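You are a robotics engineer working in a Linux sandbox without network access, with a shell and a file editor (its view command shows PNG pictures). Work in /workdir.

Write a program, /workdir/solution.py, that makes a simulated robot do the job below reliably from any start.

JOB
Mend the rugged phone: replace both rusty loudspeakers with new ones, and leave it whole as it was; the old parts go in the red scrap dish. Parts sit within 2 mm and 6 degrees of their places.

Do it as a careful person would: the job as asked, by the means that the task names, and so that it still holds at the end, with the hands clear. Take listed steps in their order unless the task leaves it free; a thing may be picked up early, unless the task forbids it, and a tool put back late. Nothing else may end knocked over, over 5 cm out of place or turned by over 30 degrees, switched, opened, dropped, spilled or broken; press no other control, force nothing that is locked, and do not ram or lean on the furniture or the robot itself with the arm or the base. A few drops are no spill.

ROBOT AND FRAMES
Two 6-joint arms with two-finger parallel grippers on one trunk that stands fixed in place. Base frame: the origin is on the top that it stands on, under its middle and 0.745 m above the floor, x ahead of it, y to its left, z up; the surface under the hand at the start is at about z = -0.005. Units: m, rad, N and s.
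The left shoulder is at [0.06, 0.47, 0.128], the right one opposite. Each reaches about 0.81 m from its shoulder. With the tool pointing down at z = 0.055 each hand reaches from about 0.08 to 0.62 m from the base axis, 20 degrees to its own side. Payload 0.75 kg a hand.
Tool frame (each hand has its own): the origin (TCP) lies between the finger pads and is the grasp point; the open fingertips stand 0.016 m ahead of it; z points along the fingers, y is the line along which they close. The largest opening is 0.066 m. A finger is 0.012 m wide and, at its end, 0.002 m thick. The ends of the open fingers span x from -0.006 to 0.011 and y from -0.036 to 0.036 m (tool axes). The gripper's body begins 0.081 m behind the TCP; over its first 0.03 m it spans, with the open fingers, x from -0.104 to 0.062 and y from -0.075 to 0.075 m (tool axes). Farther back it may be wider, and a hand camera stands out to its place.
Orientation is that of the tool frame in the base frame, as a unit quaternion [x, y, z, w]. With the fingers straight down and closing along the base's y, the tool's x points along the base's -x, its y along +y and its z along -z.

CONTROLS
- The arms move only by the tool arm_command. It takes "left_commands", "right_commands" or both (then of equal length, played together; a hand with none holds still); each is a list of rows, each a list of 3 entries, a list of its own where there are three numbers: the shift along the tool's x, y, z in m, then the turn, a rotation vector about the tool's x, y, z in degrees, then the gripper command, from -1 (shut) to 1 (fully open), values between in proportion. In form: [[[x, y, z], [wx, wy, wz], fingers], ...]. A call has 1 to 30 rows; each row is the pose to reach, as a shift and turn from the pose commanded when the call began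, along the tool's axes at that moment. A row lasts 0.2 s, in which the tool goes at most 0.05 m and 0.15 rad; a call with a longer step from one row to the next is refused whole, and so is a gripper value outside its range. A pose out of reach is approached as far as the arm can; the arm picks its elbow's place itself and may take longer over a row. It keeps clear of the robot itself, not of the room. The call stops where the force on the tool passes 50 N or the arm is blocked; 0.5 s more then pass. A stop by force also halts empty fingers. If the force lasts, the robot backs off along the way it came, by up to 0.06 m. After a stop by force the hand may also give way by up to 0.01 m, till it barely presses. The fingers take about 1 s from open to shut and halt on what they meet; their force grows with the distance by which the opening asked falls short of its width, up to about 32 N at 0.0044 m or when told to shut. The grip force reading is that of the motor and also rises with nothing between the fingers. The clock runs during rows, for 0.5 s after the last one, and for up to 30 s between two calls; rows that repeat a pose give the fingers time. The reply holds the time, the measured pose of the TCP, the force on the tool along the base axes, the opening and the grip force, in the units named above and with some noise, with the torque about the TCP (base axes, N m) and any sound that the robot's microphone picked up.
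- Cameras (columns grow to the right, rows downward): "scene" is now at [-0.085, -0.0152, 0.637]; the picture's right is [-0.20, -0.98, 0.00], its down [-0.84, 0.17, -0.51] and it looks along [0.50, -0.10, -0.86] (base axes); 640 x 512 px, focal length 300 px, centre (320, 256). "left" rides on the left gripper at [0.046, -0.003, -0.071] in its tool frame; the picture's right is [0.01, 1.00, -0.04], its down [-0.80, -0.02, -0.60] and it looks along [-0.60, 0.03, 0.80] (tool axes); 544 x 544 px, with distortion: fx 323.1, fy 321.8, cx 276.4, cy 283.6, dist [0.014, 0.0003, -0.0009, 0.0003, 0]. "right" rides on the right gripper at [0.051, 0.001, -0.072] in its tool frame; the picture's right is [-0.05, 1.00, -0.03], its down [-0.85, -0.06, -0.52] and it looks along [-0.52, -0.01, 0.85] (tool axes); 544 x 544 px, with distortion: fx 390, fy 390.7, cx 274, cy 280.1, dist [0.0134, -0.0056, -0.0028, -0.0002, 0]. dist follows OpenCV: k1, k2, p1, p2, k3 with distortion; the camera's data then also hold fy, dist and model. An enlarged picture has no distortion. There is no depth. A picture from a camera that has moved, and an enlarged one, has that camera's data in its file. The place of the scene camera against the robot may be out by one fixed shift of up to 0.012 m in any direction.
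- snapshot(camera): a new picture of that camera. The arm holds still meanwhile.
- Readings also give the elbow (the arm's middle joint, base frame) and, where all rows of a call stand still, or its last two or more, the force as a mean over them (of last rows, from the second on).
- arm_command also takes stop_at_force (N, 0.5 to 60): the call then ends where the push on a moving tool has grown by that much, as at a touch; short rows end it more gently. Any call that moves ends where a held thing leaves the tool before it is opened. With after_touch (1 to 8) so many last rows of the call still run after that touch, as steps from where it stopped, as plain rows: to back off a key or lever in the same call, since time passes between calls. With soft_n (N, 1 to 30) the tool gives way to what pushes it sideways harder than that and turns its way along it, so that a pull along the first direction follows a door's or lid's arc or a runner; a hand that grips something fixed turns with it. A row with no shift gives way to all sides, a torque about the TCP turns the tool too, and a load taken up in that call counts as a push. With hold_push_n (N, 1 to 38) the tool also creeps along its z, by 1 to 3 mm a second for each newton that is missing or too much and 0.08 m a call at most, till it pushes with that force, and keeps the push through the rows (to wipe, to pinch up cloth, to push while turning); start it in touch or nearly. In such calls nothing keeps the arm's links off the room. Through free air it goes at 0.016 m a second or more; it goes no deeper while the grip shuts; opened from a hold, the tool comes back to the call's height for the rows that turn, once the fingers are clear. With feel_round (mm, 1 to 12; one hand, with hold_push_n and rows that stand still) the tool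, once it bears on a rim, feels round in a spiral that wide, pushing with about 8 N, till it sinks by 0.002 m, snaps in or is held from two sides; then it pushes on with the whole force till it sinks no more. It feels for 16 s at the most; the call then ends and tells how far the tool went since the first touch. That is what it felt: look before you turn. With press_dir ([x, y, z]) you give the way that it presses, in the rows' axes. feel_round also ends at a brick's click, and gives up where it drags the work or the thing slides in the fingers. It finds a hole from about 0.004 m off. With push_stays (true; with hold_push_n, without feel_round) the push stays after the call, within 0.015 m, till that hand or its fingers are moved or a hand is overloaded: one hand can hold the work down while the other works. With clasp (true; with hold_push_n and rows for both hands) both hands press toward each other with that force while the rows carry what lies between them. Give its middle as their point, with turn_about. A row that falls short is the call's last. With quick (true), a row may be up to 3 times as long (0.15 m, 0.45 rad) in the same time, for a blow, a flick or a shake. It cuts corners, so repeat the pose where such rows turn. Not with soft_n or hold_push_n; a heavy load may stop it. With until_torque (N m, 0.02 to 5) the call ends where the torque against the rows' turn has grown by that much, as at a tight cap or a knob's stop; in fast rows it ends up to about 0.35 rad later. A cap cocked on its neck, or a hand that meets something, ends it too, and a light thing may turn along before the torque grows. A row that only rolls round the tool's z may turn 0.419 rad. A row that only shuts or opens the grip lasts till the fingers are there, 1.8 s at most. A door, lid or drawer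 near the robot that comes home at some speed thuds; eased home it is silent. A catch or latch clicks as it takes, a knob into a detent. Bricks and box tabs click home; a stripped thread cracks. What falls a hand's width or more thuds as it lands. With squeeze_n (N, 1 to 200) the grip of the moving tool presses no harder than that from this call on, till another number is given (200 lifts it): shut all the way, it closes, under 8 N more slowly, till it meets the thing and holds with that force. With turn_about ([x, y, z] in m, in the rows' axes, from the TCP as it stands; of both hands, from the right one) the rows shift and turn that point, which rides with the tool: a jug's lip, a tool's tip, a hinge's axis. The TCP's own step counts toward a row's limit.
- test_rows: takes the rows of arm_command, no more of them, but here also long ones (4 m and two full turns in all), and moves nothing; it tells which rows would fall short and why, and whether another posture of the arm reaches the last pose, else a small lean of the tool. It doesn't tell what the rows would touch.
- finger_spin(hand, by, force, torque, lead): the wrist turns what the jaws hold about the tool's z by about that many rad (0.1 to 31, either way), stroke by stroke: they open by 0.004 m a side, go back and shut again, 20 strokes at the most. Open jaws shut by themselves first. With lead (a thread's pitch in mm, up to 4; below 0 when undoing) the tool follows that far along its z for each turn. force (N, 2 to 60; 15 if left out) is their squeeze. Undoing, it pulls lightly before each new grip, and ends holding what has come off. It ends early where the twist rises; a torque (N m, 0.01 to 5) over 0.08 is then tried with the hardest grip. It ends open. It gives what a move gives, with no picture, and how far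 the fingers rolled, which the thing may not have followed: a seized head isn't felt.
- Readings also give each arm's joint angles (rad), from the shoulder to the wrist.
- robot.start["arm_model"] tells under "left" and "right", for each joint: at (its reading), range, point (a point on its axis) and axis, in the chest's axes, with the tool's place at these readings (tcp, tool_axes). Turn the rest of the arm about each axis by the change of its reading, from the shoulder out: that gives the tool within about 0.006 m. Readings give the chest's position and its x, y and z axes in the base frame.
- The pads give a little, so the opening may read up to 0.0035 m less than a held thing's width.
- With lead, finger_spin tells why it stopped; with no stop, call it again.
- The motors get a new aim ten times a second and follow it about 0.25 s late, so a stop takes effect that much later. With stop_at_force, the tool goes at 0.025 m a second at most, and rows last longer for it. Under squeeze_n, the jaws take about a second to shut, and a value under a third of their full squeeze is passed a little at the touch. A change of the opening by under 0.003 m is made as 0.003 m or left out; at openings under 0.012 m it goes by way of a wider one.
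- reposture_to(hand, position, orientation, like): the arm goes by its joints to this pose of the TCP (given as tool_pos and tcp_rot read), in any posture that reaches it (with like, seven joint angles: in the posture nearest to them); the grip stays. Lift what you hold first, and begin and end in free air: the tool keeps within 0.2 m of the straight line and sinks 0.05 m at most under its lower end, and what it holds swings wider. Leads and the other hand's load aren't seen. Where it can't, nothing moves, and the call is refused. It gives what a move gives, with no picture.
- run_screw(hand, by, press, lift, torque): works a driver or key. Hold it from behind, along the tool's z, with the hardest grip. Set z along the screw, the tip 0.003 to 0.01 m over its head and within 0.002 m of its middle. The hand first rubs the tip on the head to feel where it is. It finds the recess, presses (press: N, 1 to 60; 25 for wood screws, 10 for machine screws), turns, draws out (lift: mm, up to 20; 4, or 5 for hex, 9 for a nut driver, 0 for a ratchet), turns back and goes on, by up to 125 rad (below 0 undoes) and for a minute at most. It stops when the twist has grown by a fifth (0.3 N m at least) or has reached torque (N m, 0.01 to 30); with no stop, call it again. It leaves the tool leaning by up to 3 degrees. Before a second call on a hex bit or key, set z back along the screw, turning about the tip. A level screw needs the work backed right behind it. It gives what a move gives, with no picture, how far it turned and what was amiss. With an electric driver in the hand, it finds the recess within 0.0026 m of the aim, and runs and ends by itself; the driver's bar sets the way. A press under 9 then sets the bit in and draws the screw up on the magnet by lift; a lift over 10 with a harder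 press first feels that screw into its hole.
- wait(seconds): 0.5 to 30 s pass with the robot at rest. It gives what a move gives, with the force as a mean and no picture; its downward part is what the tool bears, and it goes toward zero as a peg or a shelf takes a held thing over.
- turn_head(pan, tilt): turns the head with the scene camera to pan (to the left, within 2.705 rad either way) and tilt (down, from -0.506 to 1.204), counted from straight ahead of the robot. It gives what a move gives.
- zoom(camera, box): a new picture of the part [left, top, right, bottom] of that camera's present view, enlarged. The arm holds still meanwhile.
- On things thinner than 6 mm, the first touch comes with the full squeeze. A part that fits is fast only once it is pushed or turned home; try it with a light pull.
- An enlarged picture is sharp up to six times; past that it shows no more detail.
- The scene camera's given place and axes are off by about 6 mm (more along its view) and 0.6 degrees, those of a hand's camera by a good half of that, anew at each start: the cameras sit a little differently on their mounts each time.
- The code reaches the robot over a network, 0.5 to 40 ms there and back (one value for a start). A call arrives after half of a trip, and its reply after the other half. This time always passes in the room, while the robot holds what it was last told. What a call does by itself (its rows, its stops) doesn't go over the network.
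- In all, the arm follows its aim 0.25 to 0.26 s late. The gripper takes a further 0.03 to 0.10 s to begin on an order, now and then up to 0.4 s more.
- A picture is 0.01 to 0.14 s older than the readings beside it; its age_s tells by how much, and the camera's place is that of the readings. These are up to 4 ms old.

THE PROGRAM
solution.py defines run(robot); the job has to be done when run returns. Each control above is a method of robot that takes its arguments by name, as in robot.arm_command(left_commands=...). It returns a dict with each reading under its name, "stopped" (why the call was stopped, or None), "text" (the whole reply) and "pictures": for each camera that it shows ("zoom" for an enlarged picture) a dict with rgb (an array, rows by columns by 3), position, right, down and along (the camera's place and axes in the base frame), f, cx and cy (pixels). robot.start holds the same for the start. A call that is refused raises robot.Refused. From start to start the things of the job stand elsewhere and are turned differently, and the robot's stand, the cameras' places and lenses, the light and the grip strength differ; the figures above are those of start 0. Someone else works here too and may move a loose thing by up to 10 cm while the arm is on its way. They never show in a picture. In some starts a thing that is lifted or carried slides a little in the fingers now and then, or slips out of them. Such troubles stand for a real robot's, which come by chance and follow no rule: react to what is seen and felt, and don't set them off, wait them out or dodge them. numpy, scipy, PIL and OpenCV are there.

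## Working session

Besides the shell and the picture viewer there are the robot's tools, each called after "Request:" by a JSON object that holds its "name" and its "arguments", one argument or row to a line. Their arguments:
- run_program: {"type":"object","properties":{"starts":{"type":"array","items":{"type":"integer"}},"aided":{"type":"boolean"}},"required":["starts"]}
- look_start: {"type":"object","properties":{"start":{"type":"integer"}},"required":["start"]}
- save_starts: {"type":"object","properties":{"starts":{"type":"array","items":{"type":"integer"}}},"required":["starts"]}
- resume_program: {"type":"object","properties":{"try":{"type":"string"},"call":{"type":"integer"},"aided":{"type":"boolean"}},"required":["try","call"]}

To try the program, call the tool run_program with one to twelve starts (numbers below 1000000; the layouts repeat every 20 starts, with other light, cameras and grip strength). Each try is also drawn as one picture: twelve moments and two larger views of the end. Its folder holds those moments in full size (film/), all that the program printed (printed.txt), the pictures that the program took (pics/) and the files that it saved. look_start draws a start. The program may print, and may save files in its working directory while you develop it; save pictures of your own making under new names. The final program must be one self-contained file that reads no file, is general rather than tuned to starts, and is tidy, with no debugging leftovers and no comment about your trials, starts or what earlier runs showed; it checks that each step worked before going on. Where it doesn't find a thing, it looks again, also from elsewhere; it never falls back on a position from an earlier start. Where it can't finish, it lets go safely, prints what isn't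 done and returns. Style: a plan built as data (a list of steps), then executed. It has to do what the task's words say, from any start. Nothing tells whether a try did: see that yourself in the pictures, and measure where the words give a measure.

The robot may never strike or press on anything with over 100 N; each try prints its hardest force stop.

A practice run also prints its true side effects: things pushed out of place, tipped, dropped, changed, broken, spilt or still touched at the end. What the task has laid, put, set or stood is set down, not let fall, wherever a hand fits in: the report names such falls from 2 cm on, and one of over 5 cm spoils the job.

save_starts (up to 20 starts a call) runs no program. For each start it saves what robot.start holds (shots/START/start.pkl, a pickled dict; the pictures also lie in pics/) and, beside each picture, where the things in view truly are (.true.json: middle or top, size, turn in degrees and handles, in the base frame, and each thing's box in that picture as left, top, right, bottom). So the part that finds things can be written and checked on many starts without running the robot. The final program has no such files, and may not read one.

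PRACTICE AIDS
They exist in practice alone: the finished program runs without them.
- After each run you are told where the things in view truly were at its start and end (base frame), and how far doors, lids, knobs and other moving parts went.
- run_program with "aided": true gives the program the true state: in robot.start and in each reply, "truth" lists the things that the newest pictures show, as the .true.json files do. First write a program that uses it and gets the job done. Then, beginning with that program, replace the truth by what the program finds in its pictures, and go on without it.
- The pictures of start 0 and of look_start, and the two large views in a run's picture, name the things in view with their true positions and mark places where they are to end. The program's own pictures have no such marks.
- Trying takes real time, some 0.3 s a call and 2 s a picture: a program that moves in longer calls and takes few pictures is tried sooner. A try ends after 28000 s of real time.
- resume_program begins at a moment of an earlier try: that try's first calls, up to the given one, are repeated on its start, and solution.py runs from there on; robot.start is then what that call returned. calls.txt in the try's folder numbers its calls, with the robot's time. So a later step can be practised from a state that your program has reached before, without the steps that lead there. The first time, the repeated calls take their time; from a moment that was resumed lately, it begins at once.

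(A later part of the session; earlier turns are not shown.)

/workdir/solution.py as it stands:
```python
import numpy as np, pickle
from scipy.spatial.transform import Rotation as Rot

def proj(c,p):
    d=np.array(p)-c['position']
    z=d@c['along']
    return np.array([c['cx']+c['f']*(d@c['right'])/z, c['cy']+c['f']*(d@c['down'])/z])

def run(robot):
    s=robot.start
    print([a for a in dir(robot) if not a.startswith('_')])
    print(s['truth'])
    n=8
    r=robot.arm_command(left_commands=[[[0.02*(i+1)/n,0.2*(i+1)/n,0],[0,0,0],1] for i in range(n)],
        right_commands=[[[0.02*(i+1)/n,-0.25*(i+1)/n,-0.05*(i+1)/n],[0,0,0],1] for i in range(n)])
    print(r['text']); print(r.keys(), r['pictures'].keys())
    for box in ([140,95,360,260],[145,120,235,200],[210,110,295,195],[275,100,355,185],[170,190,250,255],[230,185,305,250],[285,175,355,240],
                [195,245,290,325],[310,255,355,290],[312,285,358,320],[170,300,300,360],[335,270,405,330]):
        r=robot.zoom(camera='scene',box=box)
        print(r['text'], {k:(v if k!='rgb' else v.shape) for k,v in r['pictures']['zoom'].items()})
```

Request:
{"name": "run_program", "arguments": {
  "starts": [0],
  "aided": true
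}}

```text
start 0: the program ran to its end; ended at 2 s after 13 calls; force stops 0; side effects: none; picture: runs/004_start0/film.png
truly, at the start (base frame, m): clamped rugged phone middle [0.229, 0.09, 0.017], turned -114.0 degrees; new loudspeaker middle [0.225, -0.119, 0.011], turned -96.0 degrees; new loudspeaker middle [0.142, -0.109, 0.011], turned -79.0 degrees; phone back cover middle [0.229, 0.09, 0.032], turned -114.0 degrees; red scrap dish top [0.138, -0.189, 0.004], turned -99.0 degrees; rugged phone leaflet middle [0.449, 0.006, 0.125], turned -88.0 degrees; phone job board middle [0.198, 0.017, 0.001], turned -91.0 degrees; red scrap dish middle [0.138, -0.189, 0.008], turned -99.0 degrees
truly, at the end (base frame, m): clamped rugged phone middle [0.229, 0.09, 0.017], turned -114.0 degrees; new loudspeaker middle [0.225, -0.119, 0.011], turned -96.0 degrees; new loudspeaker middle [0.142, -0.109, 0.011], turned -79.0 degrees; phone back cover middle [0.229, 0.09, 0.032], turned -114.0 degrees; red scrap dish top [0.138, -0.189, 0.004], turned -99.0 degrees; red scrap dish middle [0.138, -0.189, 0.008], turned -99.0 degrees; rugged phone leaflet middle [0.449, 0.006, 0.125], turned -88.0 degrees
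cy': 939.7, 'age_s': 0.083, 'rgb': (512, 640, 3)}
7.88 times; it has an f, cx and cy of its own {'position': array([-0.085 , -0.0152,  0.637 ]), 'right': array([-0.1993, -0.9799,  0.    ]), 'down': array([-0.8428,  0.1714, -0.5103]), 'along': array([ 0.5   , -0.1017, -0.86  ]), 'f': 2363.2, 'cx': 1186.5, 'cy': 519.9, 'age_s': 0.093, 'rgb': (512, 640, 3)}
7.88 times; it has an f, cx and cy of its own {'position': array([-0.085 , -0.0152,  0.637 ]), 'right': array([-0.1993, -0.9799,  0.    ]), 'down': array([-0.8428,  0.1714, -0.5103]), 'along': array([ 0.5   , -0.1017, -0.86  ]), 'f': 2363.2, 'cx': 733.5, 'cy': 559.3, 'age_s': 0.08, 'rgb': (512, 640, 3)}
7.88 times; it has an f, cx and cy of its own {'position': array([-0.085 , -0.0152,  0.637 ]), 'right': array([-0.1993, -0.9799,  0.    ]), 'down': array([-0.8428,  0.1714, -0.5103]), 'along': array([ 0.5   , -0.1017, -0.86  ]), 'f': 2363.2, 'cx': 320.0, 'cy': 638.0, 'age_s': 0.08, 'rgb': (512, 640, 3)}
6.40 times; it has an f, cx and cy of its own {'position': array([-0.085 , -0.0152,  0.637 ]), 'right': array([-0.1993, -0.9799,  0.    ]), 'down': array([-0.8428,  0.1714, -0.5103]), 'along': array([ 0.5   , -0.1017, -0.86  ]), 'f': 1920.1, 'cx': 816.0, 'cy': 70.4, 'age_s': 0.09, 'rgb': (512, 640, 3)}
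14.22 times; it has an f, cx and cy of its own {'position': array([-0.085 , -0.0152,  0.637 ]), 'right': array([-0.1993, -0.9799,  0.    ]), 'down': array([-0.8428,  0.1714, -0.5103]), 'along': array([ 0.5   , -0.1017, -0.86  ]), 'f': 4266.9, 'cx': 142.2, 'cy': 21.3, 'age_s': 0.077, 'rgb': (512, 640, 3)}
13.91 times; it has an f, cx and cy of its own {'position': array([-0.085 , -0.0152,  0.637 ]), 'right': array([-0.1993, -0.9799,  0.    ]), 'down': array([-0.8428,  0.1714, -0.5103]), 'along': array([ 0.5   , -0.1017, -0.86  ]), 'f': 4174.1, 'cx': 111.3, 'cy': -391.0, 'age_s': 0.087, 'rgb': (512, 640, 3)}
4.92 times; it has an f, cx and cy of its own {'position': array([-0.085 , -0.0152,  0.637 ]), 'right': array([-0.1993, -0.9799,  0.    ]), 'down': array([-0.8428,  0.1714, -0.5103]), 'along': array([ 0.5   , -0.1017, -0.86  ]), 'f': 1477.0, 'cx': 738.5, 'cy': -108.3, 'age_s': 0.063, 'rgb': (512, 640, 3)}
8.53 times; it has an f, cx and cy of its own {'position': array([-0.085 , -0.0152,  0.637 ]), 'right': array([-0.1993, -0.9799,  0.    ]), 'down': array([-0.8428,  0.1714, -0.5103]), 'along': array([ 0.5   , -0.1017, -0.86  ]), 'f': 2560.1, 'cx': -106.7, 'cy': -119.5, 'age_s': 0.083, 'rgb': (512, 640, 3)}
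```

```bash
cd /workdir; ls -R runs/004_start0; head -c 4000 runs/004_start0/printed.txt; cat runs/004_start0/calls.txt | head -5
```

```text
runs/004_start0:
calls.txt
film
film.png
pics
printed.txt
solution.py

runs/004_start0/film:
00_0s.png
01_0s.png
02_0s.png
03_0s.png
04_0s.png
05_0s.png
06_2s.png
07_2s.png
08_2s.png
09_2s.png
10_2s.png
11_2s.png

runs/004_start0/pics:
000_left.json
000_left.png
000_right.json
000_right.png
000_scene.json
000_scene.png
002_zoom.json
002_zoom.png
003_zoom.json
003_zoom.png
004_zoom.json
004_zoom.png
005_zoom.json
005_zoom.png
006_zoom.json
006_zoom.png
007_zoom.json
007_zoom.png
008_zoom.json
008_zoom.png
009_zoom.json
009_zoom.png
010_zoom.json
010_zoom.png
011_zoom.json
011_zoom.png
012_zoom.json
012_zoom.png
013_zoom.json
013_zoom.png
['Refused', 'start']
[{'name': 'clamped rugged phone', 'centre': [0.229, 0.09, 0.017], 'size': [0.177, 0.084, 0.032], 'yaw': -114.0, 'tilt': 0, 'foot_top_z': [0.001, 0.033]}, {'name': 'new loudspeaker', 'centre': [0.225, -0.119, 0.011], 'size': [0.02, 0.03, 0.008], 'yaw': -96.0, 'tilt': 0, 'foot_top_z': [0.007, 0.016]}, {'name': 'new loudspeaker', 'centre': [0.142, -0.109, 0.011], 'size': [0.02, 0.03, 0.008], 'yaw': -79.0, 'tilt': 0, 'foot_top_z': [0.007, 0.016]}, {'name': 'phone back cover', 'centre': [0.229, 0.09, 0.032], 'size': [0.129, 0.058, 0.012], 'yaw': -114.0, 'tilt': 0, 'foot_top_z': [0.026, 0.038]}, {'name': 'red scrap dish', 'top': [0.138, -0.189, 0.004], 'size': [0.089, 0.089], 'yaw': -99.0}, {'name': 'rugged phone leaflet', 'centre': [0.449, 0.006, 0.125], 'size': [0.413, 0.189, 0.261], 'yaw': -88.0, 'tilt': 0, 'foot_top_z': [-0.005, 0.256]}, {'name': 'phone job board', 'centre': [0.198, 0.017, 0.001], 'size': [0.558, 0.249, 0.013], 'yaw': -91.0, 'tilt': 0, 'foot_top_z': [-0.005, 0.007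]}, {'name': 'red scrap dish', 'centre': [0.138, -0.189, 0.008], 'size': [0.097, 0.097, 0.015], 'yaw': -99.0, 'tilt': 0, 'foot_top_z': [0.001, 0.016]}]
t: 2.1
left_tool_pos: [0.2932, 0.3668, 0.2838]
left_tcp_rot: [0.001, 1.0, 0.001, -0.007]
left_ft_force: [3.0, -2.1, 2.6]
left_moment: [-0.08, -0.05, 0.09]
left_width: 0.0661
left_finger_force: 0.0
left_joint angles: [0.414, -0.319, 0.0, 1.717, 0.003, 1.758, 0.412]
left_elbow: [0.0251, 0.4849, 0.432]
right_tool_pos: [0.3244, -0.3451, 0.2694]
right_tcp_rot: [-0.003, 1.0, -0.003, -0.007]
right_ft_force: [2.9, 2.7, 3.1]
right_moment: [0.05, -0.05, -0.08]
right_width: 0.0661
right_finger_force: 0.1
right_joint angles: [0.442, -0.204, 0.0, 1.656, 0.0, 1.705, 0.435]
right_elbow: [0.0579, -0.471, 0.4339]
left joints allow a turn about the tool's z of: [3.316, -2.618]
right joints allow a turn about the tool's z of: [2.618, -3.491]
chest position: [-0.0, -0.0, 0.1281]
chest axes: [[1.0, 0.0, 0.0], [0.0, 1.0, 0.0], [0.0, 0.0, 1.0]]
head pan, tilt: [-0.201, 1.035]
dict_keys(['stopped', 'text', 't', 'left_tool_pos', 'left_tcp_rot', 'left_ft_force', 'left_moment', 'left_width', 'left_finger_force', 'left_joint angles', 'left_elbow', 'right_tool_pos', 'right_tcp_rot', 'right_ft_force', 'right_moment', 'right_width', 'right_finger_force', 'right_joint angles', 'right_elbow', "left joints allow a turn about the tool's z of", "right joints allow a turn about the tool's z of", 'chest position', 'chest axes', 'head pan, tilt', 'truth', 'pictures']) dict_keys([])
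2.91 times; it has an f, cx and cy of its own {'position': array([-0.085 , -0.0152,  0.637 ]), 'right': array([-0.1993, -0.9799,  0.    ]), 'down': array([-0.8428,  0.1714, -0.5103]), 'along': array([ 0.5   , -0.1017, -0.86  ]), 'f': 872.8, 'cx': 523.6, 'cy': 484.4, 'age_s': 0.077, 'rgb': (512, 640, 3)}
6.40 times; it has an f, cx and cy of its own {'position': array([-0.085 , -0.0152,  0.637 ]), 'right': array([-0.1993, -0.9799,  0.    ]), 'down': array([-0.8428,  0.1714, -0.5103]), 'along': array([ 0.5   , -0.1017, -0.86  ]), 'f': 1920.1, 'cx': 1152.0, 'cy': 870.4, 'age_s': 0.087, 'rgb': (512, 640, 3)}
6.02 times; it has an f, cx and cy of its own {'position': array([-0.085 , -0.0152,  0.637 ]), 'right': array([-0.1993, -0.9799,  0.    ]), 'down': array([-0.8428,  0.1714, -0.5103]), 'along': array([ 0.5   , -0.1017, -0.86  ]), 'f': 1807.2, 'cx': 726.6, 'cy': 879.4, 'age_s': 0.073, 'rgb': (512, 640, 3)}
6.02 times; it has an f, cx and cy of its own {'position': array([-0.085 , -0.0152,  0.637 ]), 'right': array([-0.1993, -0.9799,  0.    ]), 'down': array([-0.8428,  0.1714, -0.5103]), 'along': array([ 0.5   , -0.1017, -0.86  ]), 'f': 1807.2, 'cx': 350.1, 'cy': 939.7, 'age_s': 0.083, 'rgb': (512, 640, 3)}
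7.88 times; it has an f, cx and cy of its own {'position': array([-0.085 , -0.0152,  0.637 ]), 'right': array([-0.1993, -0.9799,  0.    ]), 'down': array([-0.8428,  0.1714, -0.5103]), 'along': array([ 0.5   , -0.1017, -0.86  ]), 'f': 2363.2, 'c1 2.1 s arm_command
2 2.1 s zoom
3 2.2 s zoom
4 2.2 s zoom
5 2.2 s zoom
```

```bash
cd /workdir; cat > mont.py <<'EOF'
import sys, numpy as np
from PIL import Image, ImageDraw
def mont(files,out,cols=3,scale=1.0):
    ims=[Image.open(f).convert('RGB') if isinstance(f,str) else Image.fromarray(f) for f in files]
    w=max(i.width for i in ims); h=max(i.height for i in ims)
    rows=(len(ims)+cols-1)//cols
    M=Image.new('RGB',(w*cols,h*rows))
    for k,i in enumerate(ims):
        if isinstance(files[k],str): ImageDraw.Draw(i).text((3,3),'/'.join(files[k].split('/')[-3::2]),fill=(255,255,0))
        M.paste(i,((k%cols)*w,(k//cols)*h))
    if scale!=1: M=M.resize((int(M.width*scale),int(M.height*scale)),Image.LANCZOS)
    M.save(out)
if __name__=='__main__':
    mont(sys.argv[4:],sys.argv[1],int(sys.argv[2]),float(sys.argv[3]))
EOF
P=runs/004_start0/pics; python3 mont.py tmp/a.png 3 0.85 $P/00[3-8]_zoom.png;  python3 mont.py tmp/b.png 3 0.8 $P/002_zoom.png $P/009_zoom.png $P/01*_zoom.png
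```

```text
(no output)
```

View /workdir/tmp/a.png

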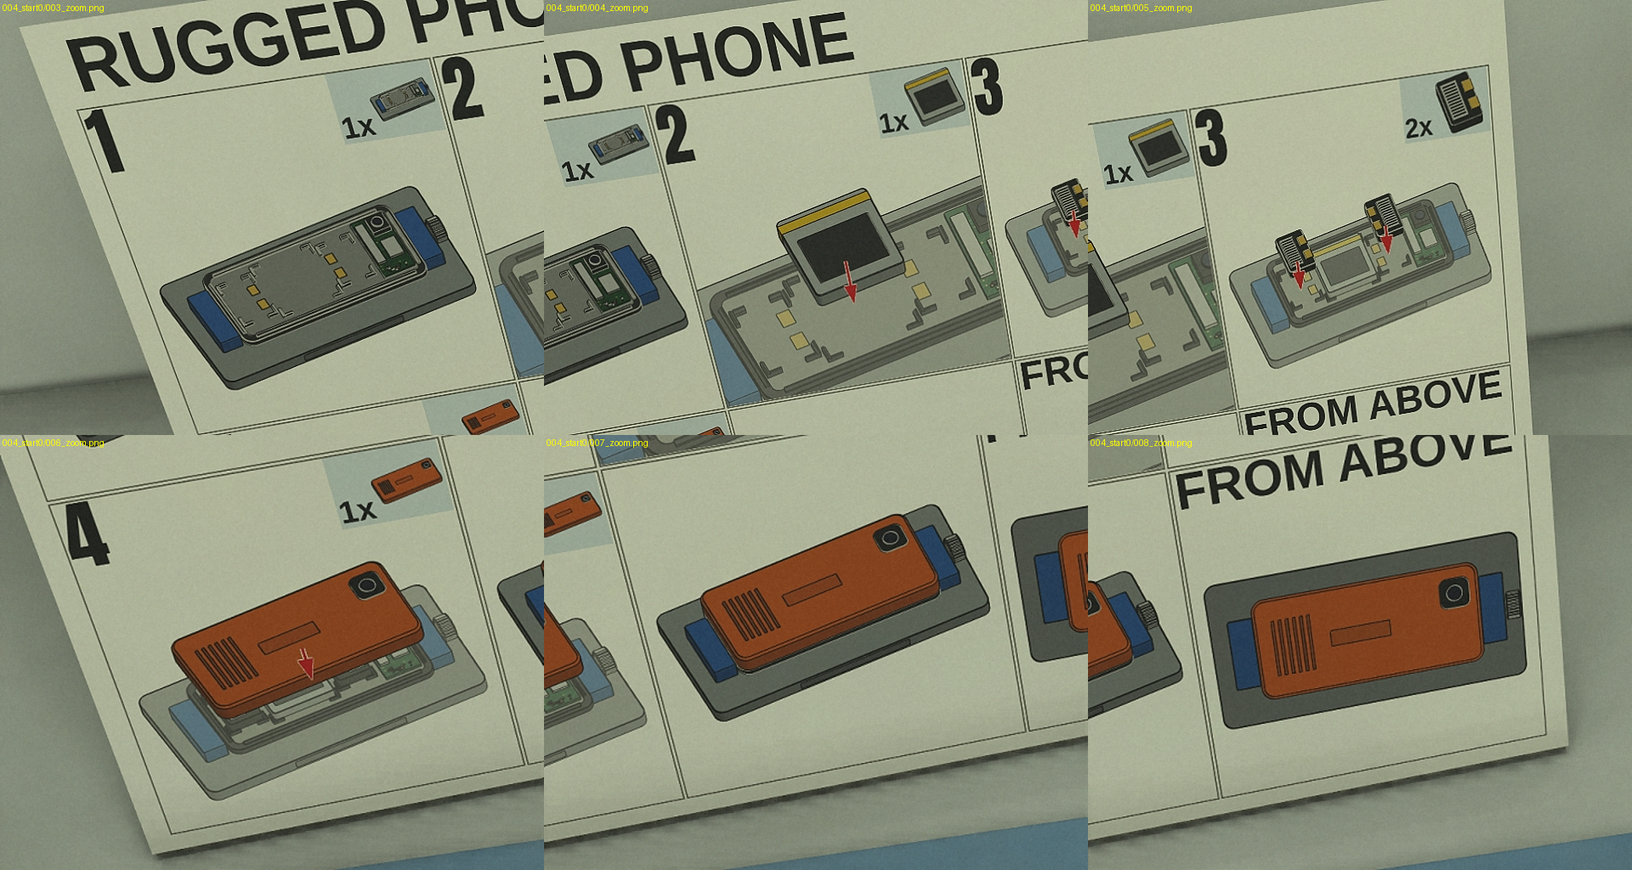

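View /workdir/tmp/b.png

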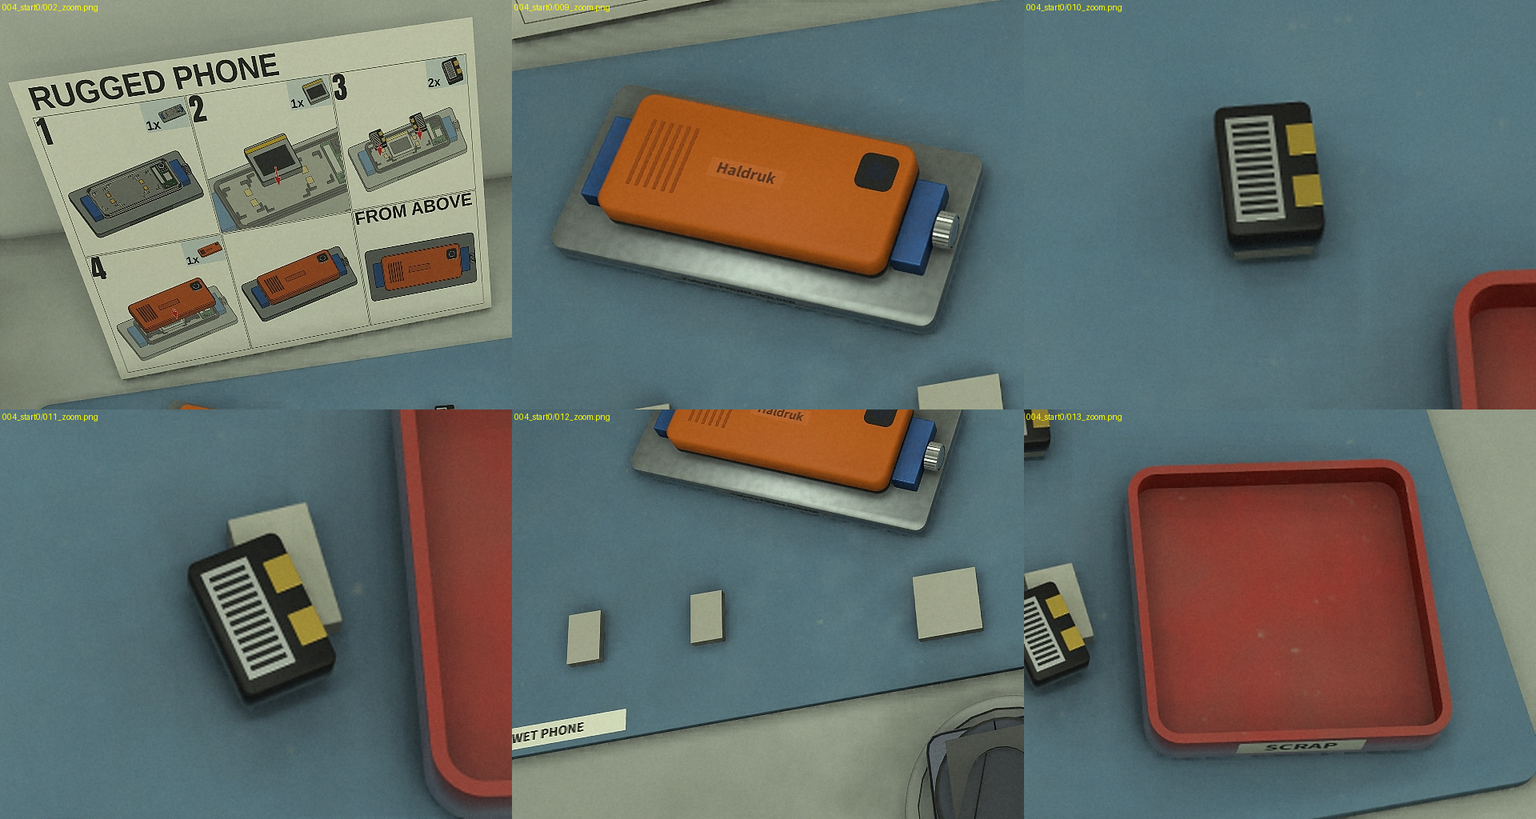

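```bash
cd /workdir; mkdir -p dev; cat > dev/base.py <<'EOF'
import numpy as np, pickle
from scipy.spatial.transform import Rotation as Rot

def pose(R,p):
    T=np.eye(4); T[:3,:3]=R; T[:3,3]=p; return T
def inv(T):
    return pose(T[:3,:3].T,-T[:3,:3].T@T[:3,3])
def rv(v): return Rot.from_rotvec(v).as_matrix()
def Rz(a): return rv([0,0,a])
DOWN=np.diag([-1.,1,-1])
def down(p,yaw): return pose(Rz(np.radians(yaw))@DOWN,p)
def logR(R): return Rot.from_matrix(R).as_rotvec()

class Bot:
    def __init__(s,robot):
        s.robot=robot; s.r=robot.start; s.log=[]; s.grip={'left':1,'right':1}
        s.cmd={h:s.T(h) for h in s.grip}
        s.rec('start',{},robot.start)
    def rec(s,name,kw,r):
        d={k:v for k,v in r.items() if k!='pictures'}
        d['pictures']={c:{k:v for k,v in p.items() if k!='rgb'} for c,p in r['pictures'].items()}
        s.log.append((name,kw,d,{h:s.cmd[h].copy() for h in s.cmd}))
    def call(s,name,**kw):
        r=getattr(s.robot,name)(**kw)
        if 'left_tool_pos' in r: s.r=r
        s.rec(name,kw,r)
        if r['stopped']: print('STOPPED',r['stopped'])
        return r
    def save(s): pickle.dump(s.log,open('log.pkl','wb'))
    def T(s,h): return pose(Rot.from_quat(s.r[h+'_tcp_rot']).as_matrix(),s.r[h+'_tool_pos'])
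    def rel(s,h,D,grip=None,step=0.03,hold=0,**kw):
        if grip is not None: s.grip[h]=grip
        w=logR(D[:3,:3]); t=D[:3,3]
        n=int(max(1,np.ceil(np.linalg.norm(t)/step),np.ceil(np.linalg.norm(w)/0.14)))
        rows=[[(t*(i+1)/n).tolist(),np.degrees(w*(i+1)/n).tolist(),s.grip[h]] for i in range(n)]
        rows+=[rows[-1]]*hold
        s.cmd[h]=s.cmd[h]@D
        return s.call('arm_command',**{h+'_commands':rows},**kw)
    def to(s,h,T,**kw): return s.rel(h,inv(s.cmd[h])@T,**kw)
    def by(s,h,d,**kw):
        T=s.cmd[h].copy(); T[:3,3]+=d
        return s.to(h,T,**kw)
    def show(s,h,tag=''):
        T=s.T(h)
        print(len(s.log)-1,tag,'pos',np.round(T[:3,3]*1e3,1),'err',np.round((T[:3,3]-s.cmd[h][:3,3])*1e3,1),'rot',np.round(np.degrees(logR(T[:3,:3]@s.cmd[h][:3,:3].T)),1),'F',s.r[h+'_ft_force'],'w',s.r[h+'_width'],s.r[h+'_finger_force'],[l for l in s.r['text'].split('\n') if not l.startswith(('t:','left','right','chest','head'))])
    def thing(s,name): return [t for t in s.robot.start['truth'] if t['name']==name and 'centre' in t]
EOF
cat > dev/e1.py <<'EOF'
def run(robot):
    b=Bot(robot); h='left'
    c=b.thing('phone back cover')[0]; p=np.array(c['centre']); yaw=c['yaw']
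    b.to('right',down([0.25,-0.3,0.2],0))
    b.to(h,down(p+[0,0,0.08],yaw)); b.show(h)
    b.call('wait',seconds=1); b.show(h,'wait')
    b.call('wait',seconds=3); b.show(h,'wait')
    for ax in range(3):
        for sg in (1,-1,-1,1):
            for k in range(5):
                d=np.zeros(3); d[ax]=sg*0.001
                b.by(h,d); b.show(h,f'ax{ax} {sg}')
            b.call('snapshot',camera=h)
    for dz,dy in ((0.15,0),(0.15,90),(0.15,180),(0.08,180),(0.08,90),(0.04,0)):
        b.to(h,down(p+[0,0,dz],yaw+dy)); b.show(h)
        r=b.call('snapshot',camera=h)
    print(r['text'],r.keys())
    b.call('zoom',camera='scene',box=[185,215,300,310])
    b.by(h,[0,0,0.03])
    for g in (0.5,0,-0.5,-1,1):
        b.by(h,[0,0,0],grip=g,hold=3); b.show(h)
        b.call('snapshot',camera=h)
    b.save()
EOF
cat dev/base.py dev/e1.py > solution.py; grep -ho '"tilt": [0-9]*' shots/*/pics/000_scene.true.json | sort | uniq -c
```

```text
    140 "tilt": 0
```

Request:
{"name": "run_program", "arguments": {
  "starts": [0],
  "aided": true
}}

```text
start 0: the program crashed; ended at 35 s after 45 calls; force stops 0; side effects: none; picture: runs/005_start0/film.png
truly, at the start (base frame, m): clamped rugged phone middle [0.229, 0.09, 0.017], turned -114.0 degrees; new loudspeaker middle [0.225, -0.119, 0.011], turned -96.0 degrees; new loudspeaker middle [0.142, -0.109, 0.011], turned -79.0 degrees; phone back cover middle [0.229, 0.09, 0.032], turned -114.0 degrees; red scrap dish top [0.138, -0.189, 0.004], turned -99.0 degrees; rugged phone leaflet middle [0.449, 0.006, 0.125], turned -88.0 degrees; phone job board middle [0.198, 0.017, 0.001], turned -91.0 degrees; red scrap dish middle [0.138, -0.189, 0.008], turned -99.0 degrees
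truly, at the end (base frame, m): clamped rugged phone middle [0.229, 0.09, 0.017], turned -114.0 degrees; new loudspeaker middle [0.225, -0.119, 0.011], turned -96.0 degrees; new loudspeaker middle [0.142, -0.109, 0.011], turned -79.0 degrees; phone back cover middle [0.229, 0.09, 0.032], turned -114.0 degrees; red scrap dish top [0.138, -0.189, 0.004], turned -99.0 degrees; phone job board middle [0.198, 0.017, 0.001], turned -91.0 degrees; rugged phone leaflet middle [0.449, 0.006, 0.125], turned -88.0 degrees; red scrap dish middle [0.138, -0.189, 0.008], turned -99.0 degrees; lead box middle [0.068, -0.657, 0.034], turned -37.0 degrees
6 -1.8 -1.5] rot [ 0.2 -0.3 -0.1] F [1.6, -4.5, 0.5] w 0.0661 0.0 []
31 ax1 1 pos [227.8  91.  109.7] err [-1.2 -2.  -2.3] rot [ 0.3 -0.2 -0.1] F [1.1, -4.4, -0.3] w 0.0661 0.0 []
32 ax1 1 pos [228.1  91.6 109.2] err [-0.9 -2.4 -2.8] rot [ 0.4 -0.3 -0.1] F [2.3, -6.0, 0.1] w 0.0661 0.1 []
33 ax1 1 pos [228.2  92.5 108.2] err [-0.8 -2.5 -3.8] rot [ 0.6 -0.1 -0.1] F [2.3, -5.2, -0.2] w 0.0661 0.0 []
35 ax1 -1 pos [228.2  92.5 108.2] err [-0.8 -1.5 -3.8] rot [ 0.6 -0.1 -0.1] F [0.8, -2.9, -1.0] w 0.0661 0.1 []
36 ax1 -1 pos [228.2  92.5 108.2] err [-0.8 -0.5 -3.8] rot [ 0.6 -0.1 -0.1] F [-0.2, -1.7, -1.3] w 0.0661 0.0 []
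37 ax1 -1 pos [227.9  93.  108.3] err [-1.1  1.  -3.7] rot [ 0.7 -0.1 -0.1] F [-1.8, 2.7, -1.5] w 0.0661 0.0 []
38 ax1 -1 pos [228.   93.  108.3] err [-1.   2.  -3.7] rot [ 0.7 -0.1 -0.1] F [-0.3, 2.0, -2.0] w 0.0661 0.0 []
39 ax1 -1 pos [228.6  92.3 109.5] err [-0.4  2.4 -2.5] rot [ 0.6 -0.1 -0.1] F [-1.4, 2.7, -2.3] w 0.0661 0.1 []
41 ax1 -1 pos [228.7  91.5 110.8] err [-0.3  2.9 -1.2] rot [ 0.4 -0.3 -0.1] F [-2.5, 3.4, -2.0] w 0.0661 0.0 []
42 ax1 -1 pos [229.5  89.6 112.2] err [0.3 3.1 0.2] rot [ 0.1 -0.4 -0.1] F [-1.8, 6.5, -0.6] w 0.0661 0.0 []
43 ax1 -1 pos [230.6  87.4 111.9] err [-0.7 10.1  0. ] rot [ 0.2 -0.3 -0.1] F [-2.4, 5.7, -1.4] w 0.0661 0.0 []
44 ax1 -1 pos [242.1  60.1 111.6] err [-624.3  908.3   36. ] rot [ 0.2 -0.3  0. ] F [-2.4, 6.8, -1.3] w 0.0661 0.0 []
Traceback (most recent call last):
  File "solution.py", line 58, in run
    b.by(h,d); b.show(h,f'ax{ax} {sg}')
    ~~~~^^^^^
  File "solution.py", line 42, in by
    return s.to(h,T,**kw)
           ~~~~^^^^^^^^^^
  File "solution.py", line 39, in to
    def to(s,h,T,**kw): return s.rel(h,inv(s.cmd[h])@T,**kw)
                               ~~~~~^^^^^^^^^^^^^^^^^^^^^^^^
  File "solution.py", line 38, in rel
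    return s.call('arm_command',**{h+'_commands':rows},**kw)
           ~~~~~~^^^^^^^^^^^^^^^^^^^^^^^^^^^^^^^^^^^^^^^^^^^
  File "solution.py", line 24, in call
    r=getattr(s.robot,name)(**kw)
Refused: Expecting ',' delimiter: line 1 column 200001 (char 200000)
```

```bash
cd /workdir; sed -i 's|s.cmd\[h\]=s.cmd\[h\]@D|s.cmd[h]=s.cmd[h]@pose(rv(w),t)|' dev/base.py; cat dev/base.py dev/e1.py > solution.py
```

```text
(no output)
```

Request:
{"name": "run_program", "arguments": {
  "starts": [0],
  "aided": true
}}

```text
start 0: the program ran to its end; ended at 77 s after 100 calls; force stops 0; side effects: none; picture: runs/006_start0/film.png
truly, at the start (base frame, m): clamped rugged phone middle [0.229, 0.09, 0.017], turned -114.0 degrees; new loudspeaker middle [0.225, -0.119, 0.011], turned -96.0 degrees; new loudspeaker middle [0.142, -0.109, 0.011], turned -79.0 degrees; phone back cover middle [0.229, 0.09, 0.032], turned -114.0 degrees; red scrap dish top [0.138, -0.189, 0.004], turned -99.0 degrees; rugged phone leaflet middle [0.449, 0.006, 0.125], turned -88.0 degrees; phone job board middle [0.198, 0.017, 0.001], turned -91.0 degrees; red scrap dish middle [0.138, -0.189, 0.008], turned -99.0 degrees
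truly, at the end (base frame, m): clamped rugged phone middle [0.229, 0.09, 0.017], turned -114.0 degrees; new loudspeaker middle [0.225, -0.119, 0.011], turned -96.0 degrees; new loudspeaker middle [0.142, -0.109, 0.011], turned -79.0 degrees; phone back cover middle [0.229, 0.09, 0.032], turned -114.0 degrees; red scrap dish top [0.138, -0.189, 0.004], turned -99.0 degrees; phone job board middle [0.198, 0.017, 0.001], turned -91.0 degrees; rugged phone leaflet middle [0.449, 0.006, 0.125], turned -88.0 degrees; red scrap dish middle [0.138, -0.189, 0.008], turned -99.0 degrees; lead box middle [0.068, -0.657, 0.034], turned -37.0 degrees
  -2.9] rot [ 0.4 -0.3 -0.1] F [2.3, -4.9, 0.9] w 0.0661 0.1 []
63 ax2 -1 pos [230.1  88.6 109.9] err [ 1.1 -1.4 -2.1] rot [ 0.3 -0.2 -0.1] F [1.2, -4.9, 0.6] w 0.0661 0.0 []
65 ax2 -1 pos [230.   88.7 109.2] err [ 1.  -1.3 -1.8] rot [ 0.2 -0.3 -0.1] F [1.7, -4.2, 1.3] w 0.0661 0.0 []
66 ax2 -1 pos [229.9  88.9 108.2] err [ 0.9 -1.1 -1.8] rot [ 0.2 -0.3 -0.1] F [1.2, -3.6, 0.4] w 0.0661 0.1 []
67 ax2 -1 pos [229.8  88.9 108.1] err [ 0.8 -1.1 -0.9] rot [ 0.2 -0.3 -0.1] F [2.2, -4.1, 0.8] w 0.0661 0.1 []
68 ax2 -1 pos [229.8  89.  107. ] err [ 0.8 -1.  -1. ] rot [ 0.2 -0.3 -0.1] F [1.2, -3.1, 0.2] w 0.0661 0.1 []
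69 ax2 -1 pos [229.9  88.8 106.8] err [ 0.9 -1.2 -0.2] rot [ 0.1 -0.4 -0.1] F [1.3, -3.0, 1.1] w 0.0661 0.0 []
71 ax2 1 pos [229.9  88.8 106.8] err [ 0.9 -1.2 -1.2] rot [ 0.1 -0.4 -0.1] F [0.6, -3.5, 1.0] w 0.0661 0.0 []
72 ax2 1 pos [229.8  89.  106.8] err [ 0.8 -1.  -2.2] rot [ 0.2 -0.3 -0.1] F [1.4, -2.3, -0.4] w 0.0661 0.1 []
73 ax2 1 pos [229.6  89.4 106.8] err [ 0.6 -0.6 -3.2] rot [ 0.3 -0.2 -0.1] F [0.9, -3.7, -0.8] w 0.0661 0.1 []
74 ax2 1 pos [229.3  90.1 106.9] err [ 0.3  0.1 -4.1] rot [ 0.4 -0.3 -0.1] F [0.3, 0.0, -1.6] w 0.0661 0.0 []
75 ax2 1 pos [229.2  90.4 106.9] err [ 0.2  0.4 -5.1] rot [ 0.5 -0.2 -0.1] F [0.2, -1.6, -0.6] w 0.0661 0.1 []
77  pos [228.9  90.9 170.8] err [ -0.1   0.9 -11.2] rot [ 1.3  0.1 -0.1] F [0.0, -0.3, -2.8] w 0.0661 0.1 []
79  pos [228.6  90.4 174.5] err [-0.4  0.4 -7.5] rot [ 1.1  0.2 -0.7] F [0.8, -0.2, -1.5] w 0.0661 0.2 []
81  pos [229.3  88.8 177.1] err [ 0.3 -1.2 -4.9] rot [ 0.5 -0.1 -0.3] F [1.3, -3.1, 0.6] w 0.0661 0.1 []
83  pos [229.9  88.3 117. ] err [ 0.9 -1.7  5. ] rot [-0.5 -0.6 -0.2] F [0.0, -0.2, 1.8] w 0.0661 0.1 []
85  pos [228.5  91.1 112.7] err [-0.5  1.1  0.7] rot [ 0.2 -0.2  0.3] F [-2.8, 5.6, -0.6] w 0.0661 0.1 []
87  pos [229.7  88.5  76.3] err [ 0.7 -1.5  4.3] rot [-0.3 -0.4  0.3] F [0.1, -1.3, 2.9] w 0.0661 0.0 []
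taken dict_keys(['stopped', 'text', 'taken', 'truth', 'pictures'])
91  pos [228.6  91.5  92.6] err [-0.4  1.5 -9.4] rot [1.1 0.2 0.1] F [0.0, -0.2, -3.8] w 0.0499 0.1 []
93  pos [228.6  91.5  92.6] err [-0.4  1.5 -9.4] rot [1.1 0.2 0.1] F [-0.3, -0.6, -2.3] w 0.0331 0.0 []
95  pos [228.6  91.5  92.6] err [-0.4  1.5 -9.4] rot [1.1 0.2 0.1] F [-0.6, 0.7, -3.4] w 0.0171 0.0 []
97  pos [228.6  91.5  92.6] err [-0.4  1.5 -9.4] rot [1.1 0.2 0.1] F [0.2, -1.9, -2.2] w 0.0 24.7 []
99  pos [228.6  91.5  92.7] err [-0.4  1.5 -9.3] rot [1.1 0.2 0.1] F [-0.4, 0.0, -1.9] w 0.0661 0.0 []
```

```bash
cd /workdir; head -64 runs/006_start0/printed.txt | cut -c1-100
```

```text
2  pos [234.7  88.8 116.1] err [ 5.7 -1.2  4.1] rot [-0.6 -0.7  1.2] F [0.1, -0.6, 1.6] w 0.0661 0.2
3 wait pos [234.7  88.7 115.6] err [ 5.7 -1.3  3.6] rot [-0.6 -0.7  1. ] F [1.0, 0.0, 1.6] w 0.0661 
4 wait pos [234.7  88.7 115.6] err [ 5.7 -1.3  3.6] rot [-0.6 -0.7  1. ] F [0.2, -1.1, 2.4] w 0.0661
5 ax0 1 pos [234.7  88.6 115.6] err [ 4.7 -1.4  3.6] rot [-0.6 -0.7  0.9] F [1.1, -0.2, 1.6] w 0.066
6 ax0 1 pos [234.7  88.7 115.6] err [ 3.7 -1.3  3.6] rot [-0.6 -0.7  0.9] F [0.6, -0.1, 1.9] w 0.066
7 ax0 1 pos [234.7  88.6 115.6] err [ 2.7 -1.4  3.6] rot [-0.6 -0.7  0.7] F [0.5, 0.0, 1.4] w 0.0661
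8 ax0 1 pos [234.5  88.7 115.4] err [ 1.5 -1.3  3.4] rot [-0.6 -0.5  0.6] F [0.7, -0.6, 1.5] w 0.066
9 ax0 1 pos [234.5  88.7 114.9] err [ 0.5 -1.3  2.9] rot [-0.5 -0.6  0.5] F [-0.8, 0.5, -0.5] w 0.06
11 ax0 -1 pos [234.5  88.7 114.9] err [ 1.5 -1.3  2.9] rot [-0.5 -0.6  0.5] F [0.5, -0.1, 2.3] w 0.0
12 ax0 -1 pos [234.5  88.7 114.9] err [ 2.5 -1.3  2.9] rot [-0.5 -0.6  0.5] F [-0.4, 0.3, 1.3] w 0.0
13 ax0 -1 pos [234.5  88.8 114.9] err [ 3.5 -1.2  2.9] rot [-0.5 -0.6  0.5] F [0.5, 0.4, 1.5] w 0.06
14 ax0 -1 pos [234.4  88.6 114.7] err [ 4.4 -1.4  2.7] rot [-0.5 -0.6  0.5] F [1.1, -1.9, 1.2] w 0.0
15 ax0 -1 pos [233.1  89.3 113.6] err [ 4.1 -0.7  1.6] rot [-0.2 -0.5  0.3] F [1.4, -2.0, 2.3] w 0.0
17 ax0 -1 pos [232.6  89.6 113.1] err [ 4.6 -0.4  1.1] rot [-0.2 -0.5  0.3] F [1.7, -2.3, 1.5] w 0.0
18 ax0 -1 pos [230.5  89.4 112.3] err [ 3.5 -0.6  0.3] rot [-0.1 -0.5  0. ] F [1.4, -3.7, 0.8] w 0.0
19 ax0 -1 pos [229.6  89.  112.6] err [ 3.6 -1.   0.6] rot [-0.1 -0.5  0. ] F [2.2, -2.5, 2.1] w 0.0
20 ax0 -1 pos [228.5  89.  111.8] err [ 3.5 -1.  -0.2] rot [ 0.1 -0.5  0. ] F [1.9, -3.1, 1.0] w 0.0
21 ax0 -1 pos [228.   89.3 111.3] err [ 4.  -0.7 -0.7] rot [ 0.1 -0.4  0.1] F [1.4, -2.9, 1.5] w 0.0
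23 ax0 1 pos [227.9  89.4 111.5] err [ 2.9 -0.6 -0.5] rot [ 0.1 -0.4  0.1] F [0.7, -2.2, 1.7] w 0.06
24 ax0 1 pos [227.9  89.4 111.5] err [ 1.9 -0.6 -0.5] rot [ 0.1 -0.4  0.1] F [1.8, -2.4, 1.7] w 0.06
25 ax0 1 pos [227.9  89.3 111.5] err [ 0.9 -0.7 -0.5] rot [ 0.1 -0.4  0.1] F [0.4, -1.4, 0.8] w 0.06
26 ax0 1 pos [227.9  89.3 111.5] err [-0.1 -0.7 -0.5] rot [ 0.1 -0.4  0.1] F [-0.1, -1.2, 1.4] w 0.0
27 ax0 1 pos [227.9  89.3 111.5] err [-1.1 -0.7 -0.5] rot [ 0.1 -0.4  0.1] F [-1.5, 0.6, 0.4] w 0.06
29 ax1 1 pos [227.9  89.4 111.5] err [-1.1 -1.6 -0.5] rot [ 0.1 -0.4  0. ] F [-1.3, 0.0, -0.5] w 0.0
30 ax1 1 pos [227.4  90.2 110.5] err [-1.6 -1.8 -1.5] rot [ 0.2 -0.3 -0.1] F [1.6, -4.5, 0.5] w 0.06
31 ax1 1 pos [227.8  91.  109.7] err [-1.2 -2.  -2.3] rot [ 0.3 -0.2 -0.1] F [1.1, -4.4, -0.3] w 0.0
32 ax1 1 pos [228.1  91.6 109.2] err [-0.9 -2.4 -2.8] rot [ 0.4 -0.3 -0.1] F [2.3, -6.0, 0.1] w 0.06
33 ax1 1 pos [228.2  92.5 108.2] err [-0.8 -2.5 -3.8] rot [ 0.6 -0.1 -0.1] F [2.3, -5.2, -0.2] w 0.0
35 ax1 -1 pos [228.2  92.5 108.2] err [-0.8 -1.5 -3.8] rot [ 0.6 -0.1 -0.1] F [0.8, -2.9, -1.0] w 0.
36 ax1 -1 pos [228.2  92.5 108.2] err [-0.8 -0.5 -3.8] rot [ 0.6 -0.1 -0.1] F [-0.2, -1.7, -1.3] w 0
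37 ax1 -1 pos [227.9  93.  108.3] err [-1.1  1.  -3.7] rot [ 0.7 -0.1 -0.1] F [-1.8, 2.7, -1.5] w 0.
38 ax1 -1 pos [228.   93.  108.3] err [-1.   2.  -3.7] rot [ 0.7 -0.1 -0.1] F [-0.3, 2.0, -2.0] w 0.
39 ax1 -1 pos [228.6  92.3 109.5] err [-0.4  2.3 -2.5] rot [ 0.6 -0.1 -0.1] F [-1.4, 2.7, -2.3] w 0.
41 ax1 -1 pos [228.7  91.5 110.8] err [-0.3  2.5 -1.2] rot [ 0.4 -0.3 -0.1] F [-2.5, 3.4, -2.0] w 0.
42 ax1 -1 pos [229.1  90.6 111.7] err [ 0.1  2.6 -0.3] rot [ 0.2 -0.3 -0.1] F [-1.8, 6.1, -0.6] w 0.
43 ax1 -1 pos [229.6  89.9 112.1] err [0.6 2.9 0.1] rot [ 0.1 -0.4 -0.1] F [-1.7, 5.9, -0.8] w 0.066
44 ax1 -1 pos [230.2  88.3 111.8] err [ 1.2  2.3 -0.2] rot [ 0.1 -0.4 -0.1] F [-2.2, 4.9, -1.8] w 0.
45 ax1 -1 pos [230.6  87.4 112.2] err [1.6 2.4 0.2] rot [ 0.2 -0.3 -0.1] F [-2.5, 5.6, -1.5] w 0.066
47 ax1 1 pos [230.7  87.4 112.2] err [1.7 1.4 0.2] rot [ 0.2 -0.3 -0.1] F [-0.7, 2.2, 0.6] w 0.0661 
48 ax1 1 pos [230.7  87.4 112.2] err [1.7 0.4 0.2] rot [ 0.2 -0.3 -0.1] F [-1.1, 2.7, -0.2] w 0.0661
49 ax1 1 pos [230.7  87.2 112.2] err [ 1.7 -0.8  0.2] rot [ 0.1 -0.4 -0.1] F [0.6, 0.0, 0.8] w 0.066
50 ax1 1 pos [230.9  86.9 112.1] err [ 1.9 -2.1  0.1] rot [-0.  -0.4 -0.1] F [1.4, -2.5, 1.0] w 0.06
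51 ax1 1 pos [230.9  86.9 112.1] err [ 1.9 -3.1  0.1] rot [ 0.1 -0.4 -0.1] F [1.7, -4.8, 0.6] w 0.06
53 ax2 1 pos [230.4  88.1 110.9] err [ 1.4 -1.9 -2.1] rot [ 0.2 -0.3 -0.1] F [1.7, -5.4, 1.1] w 0.06
54 ax2 1 pos [230.2  88.5 110.8] err [ 1.2 -1.5 -3.2] rot [ 0.3 -0.2 -0.1] F [1.4, -2.8, -0.2] w 0.0
55 ax2 1 pos [230.1  88.5 110.8] err [ 1.1 -1.5 -4.2] rot [ 0.3 -0.2 -0.1] F [1.0, -4.2, 0.2] w 0.06
56 ax2 1 pos [229.5  89.  110.8] err [ 0.5 -1.  -5.2] rot [ 0.5 -0.1 -0.1] F [0.7, -3.5, -1.0] w 0.0
57 ax2 1 pos [229.5  90.  111. ] err [ 0.5  0.  -6. ] rot [ 0.8 -0.  -0.1] F [2.3, -4.7, -1.7] w 0.0
59 ax2 -1 pos [229.5  90.1 111. ] err [ 0.5  0.1 -5. ] rot [ 0.8 -0.  -0.1] F [2.0, -4.6, -0.5] w 0.
60 ax2 -1 pos [229.6  89.8 111. ] err [ 0.6 -0.2 -4. ] rot [ 0.7 -0.1 -0.1] F [1.8, -3.9, -0.4] w 0.
61 ax2 -1 pos [229.8  89.4 111. ] err [ 0.8 -0.6 -3. ] rot [ 0.5 -0.2 -0.1] F [2.2, -4.0, 0.2] w 0.0
62 ax2 -1 pos [230.   89.  110.1] err [ 1.  -1.  -2.9] rot [ 0.4 -0.3 -0.1] F [2.3, -4.9, 0.9] w 0.0
63 ax2 -1 pos [230.1  88.6 109.9] err [ 1.1 -1.4 -2.1] rot [ 0.3 -0.2 -0.1] F [1.2, -4.9, 0.6] w 0.0
65 ax2 -1 pos [230.   88.7 109.2] err [ 1.  -1.3 -1.8] rot [ 0.2 -0.3 -0.1] F [1.7, -4.2, 1.3] w 0.0
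66 ax2 -1 pos [229.9  88.9 108.2] err [ 0.9 -1.1 -1.8] rot [ 0.2 -0.3 -0.1] F [1.2, -3.6, 0.4] w 0.0
67 ax2 -1 pos [229.8  88.9 108.1] err [ 0.8 -1.1 -0.9] rot [ 0.2 -0.3 -0.1] F [2.2, -4.1, 0.8] w 0.0
68 ax2 -1 pos [229.8  89.  107. ] err [ 0.8 -1.  -1. ] rot [ 0.2 -0.3 -0.1] F [1.2, -3.1, 0.2] w 0.0
69 ax2 -1 pos [229.9  88.8 106.8] err [ 0.9 -1.2 -0.2] rot [ 0.1 -0.4 -0.1] F [1.3, -3.0, 1.1] w 0.0
71 ax2 1 pos [229.9  88.8 106.8] err [ 0.9 -1.2 -1.2] rot [ 0.1 -0.4 -0.1] F [0.6, -3.5, 1.0] w 0.06
72 ax2 1 pos [229.8  89.  106.8] err [ 0.8 -1.  -2.2] rot [ 0.2 -0.3 -0.1] F [1.4, -2.3, -0.4] w 0.0
73 ax2 1 pos [229.6  89.4 106.8] err [ 0.6 -0.6 -3.2] rot [ 0.3 -0.2 -0.1] F [0.9, -3.7, -0.8] w 0.0
74 ax2 1 pos [229.3  90.1 106.9] err [ 0.3  0.1 -4.1] rot [ 0.4 -0.3 -0.1] F [0.3, 0.0, -1.6] w 0.06
75 ax2 1 pos [229.2  90.4 106.9] err [ 0.2  0.4 -5.1] rot [ 0.5 -0.2 -0.1] F [0.2, -1.6, -0.6] w 0.0
77  pos [228.9  90.9 170.8] err [ -0.1   0.9 -11.2] rot [ 1.3  0.1 -0.1] F [0.0, -0.3, -2.8] w 0.066
```

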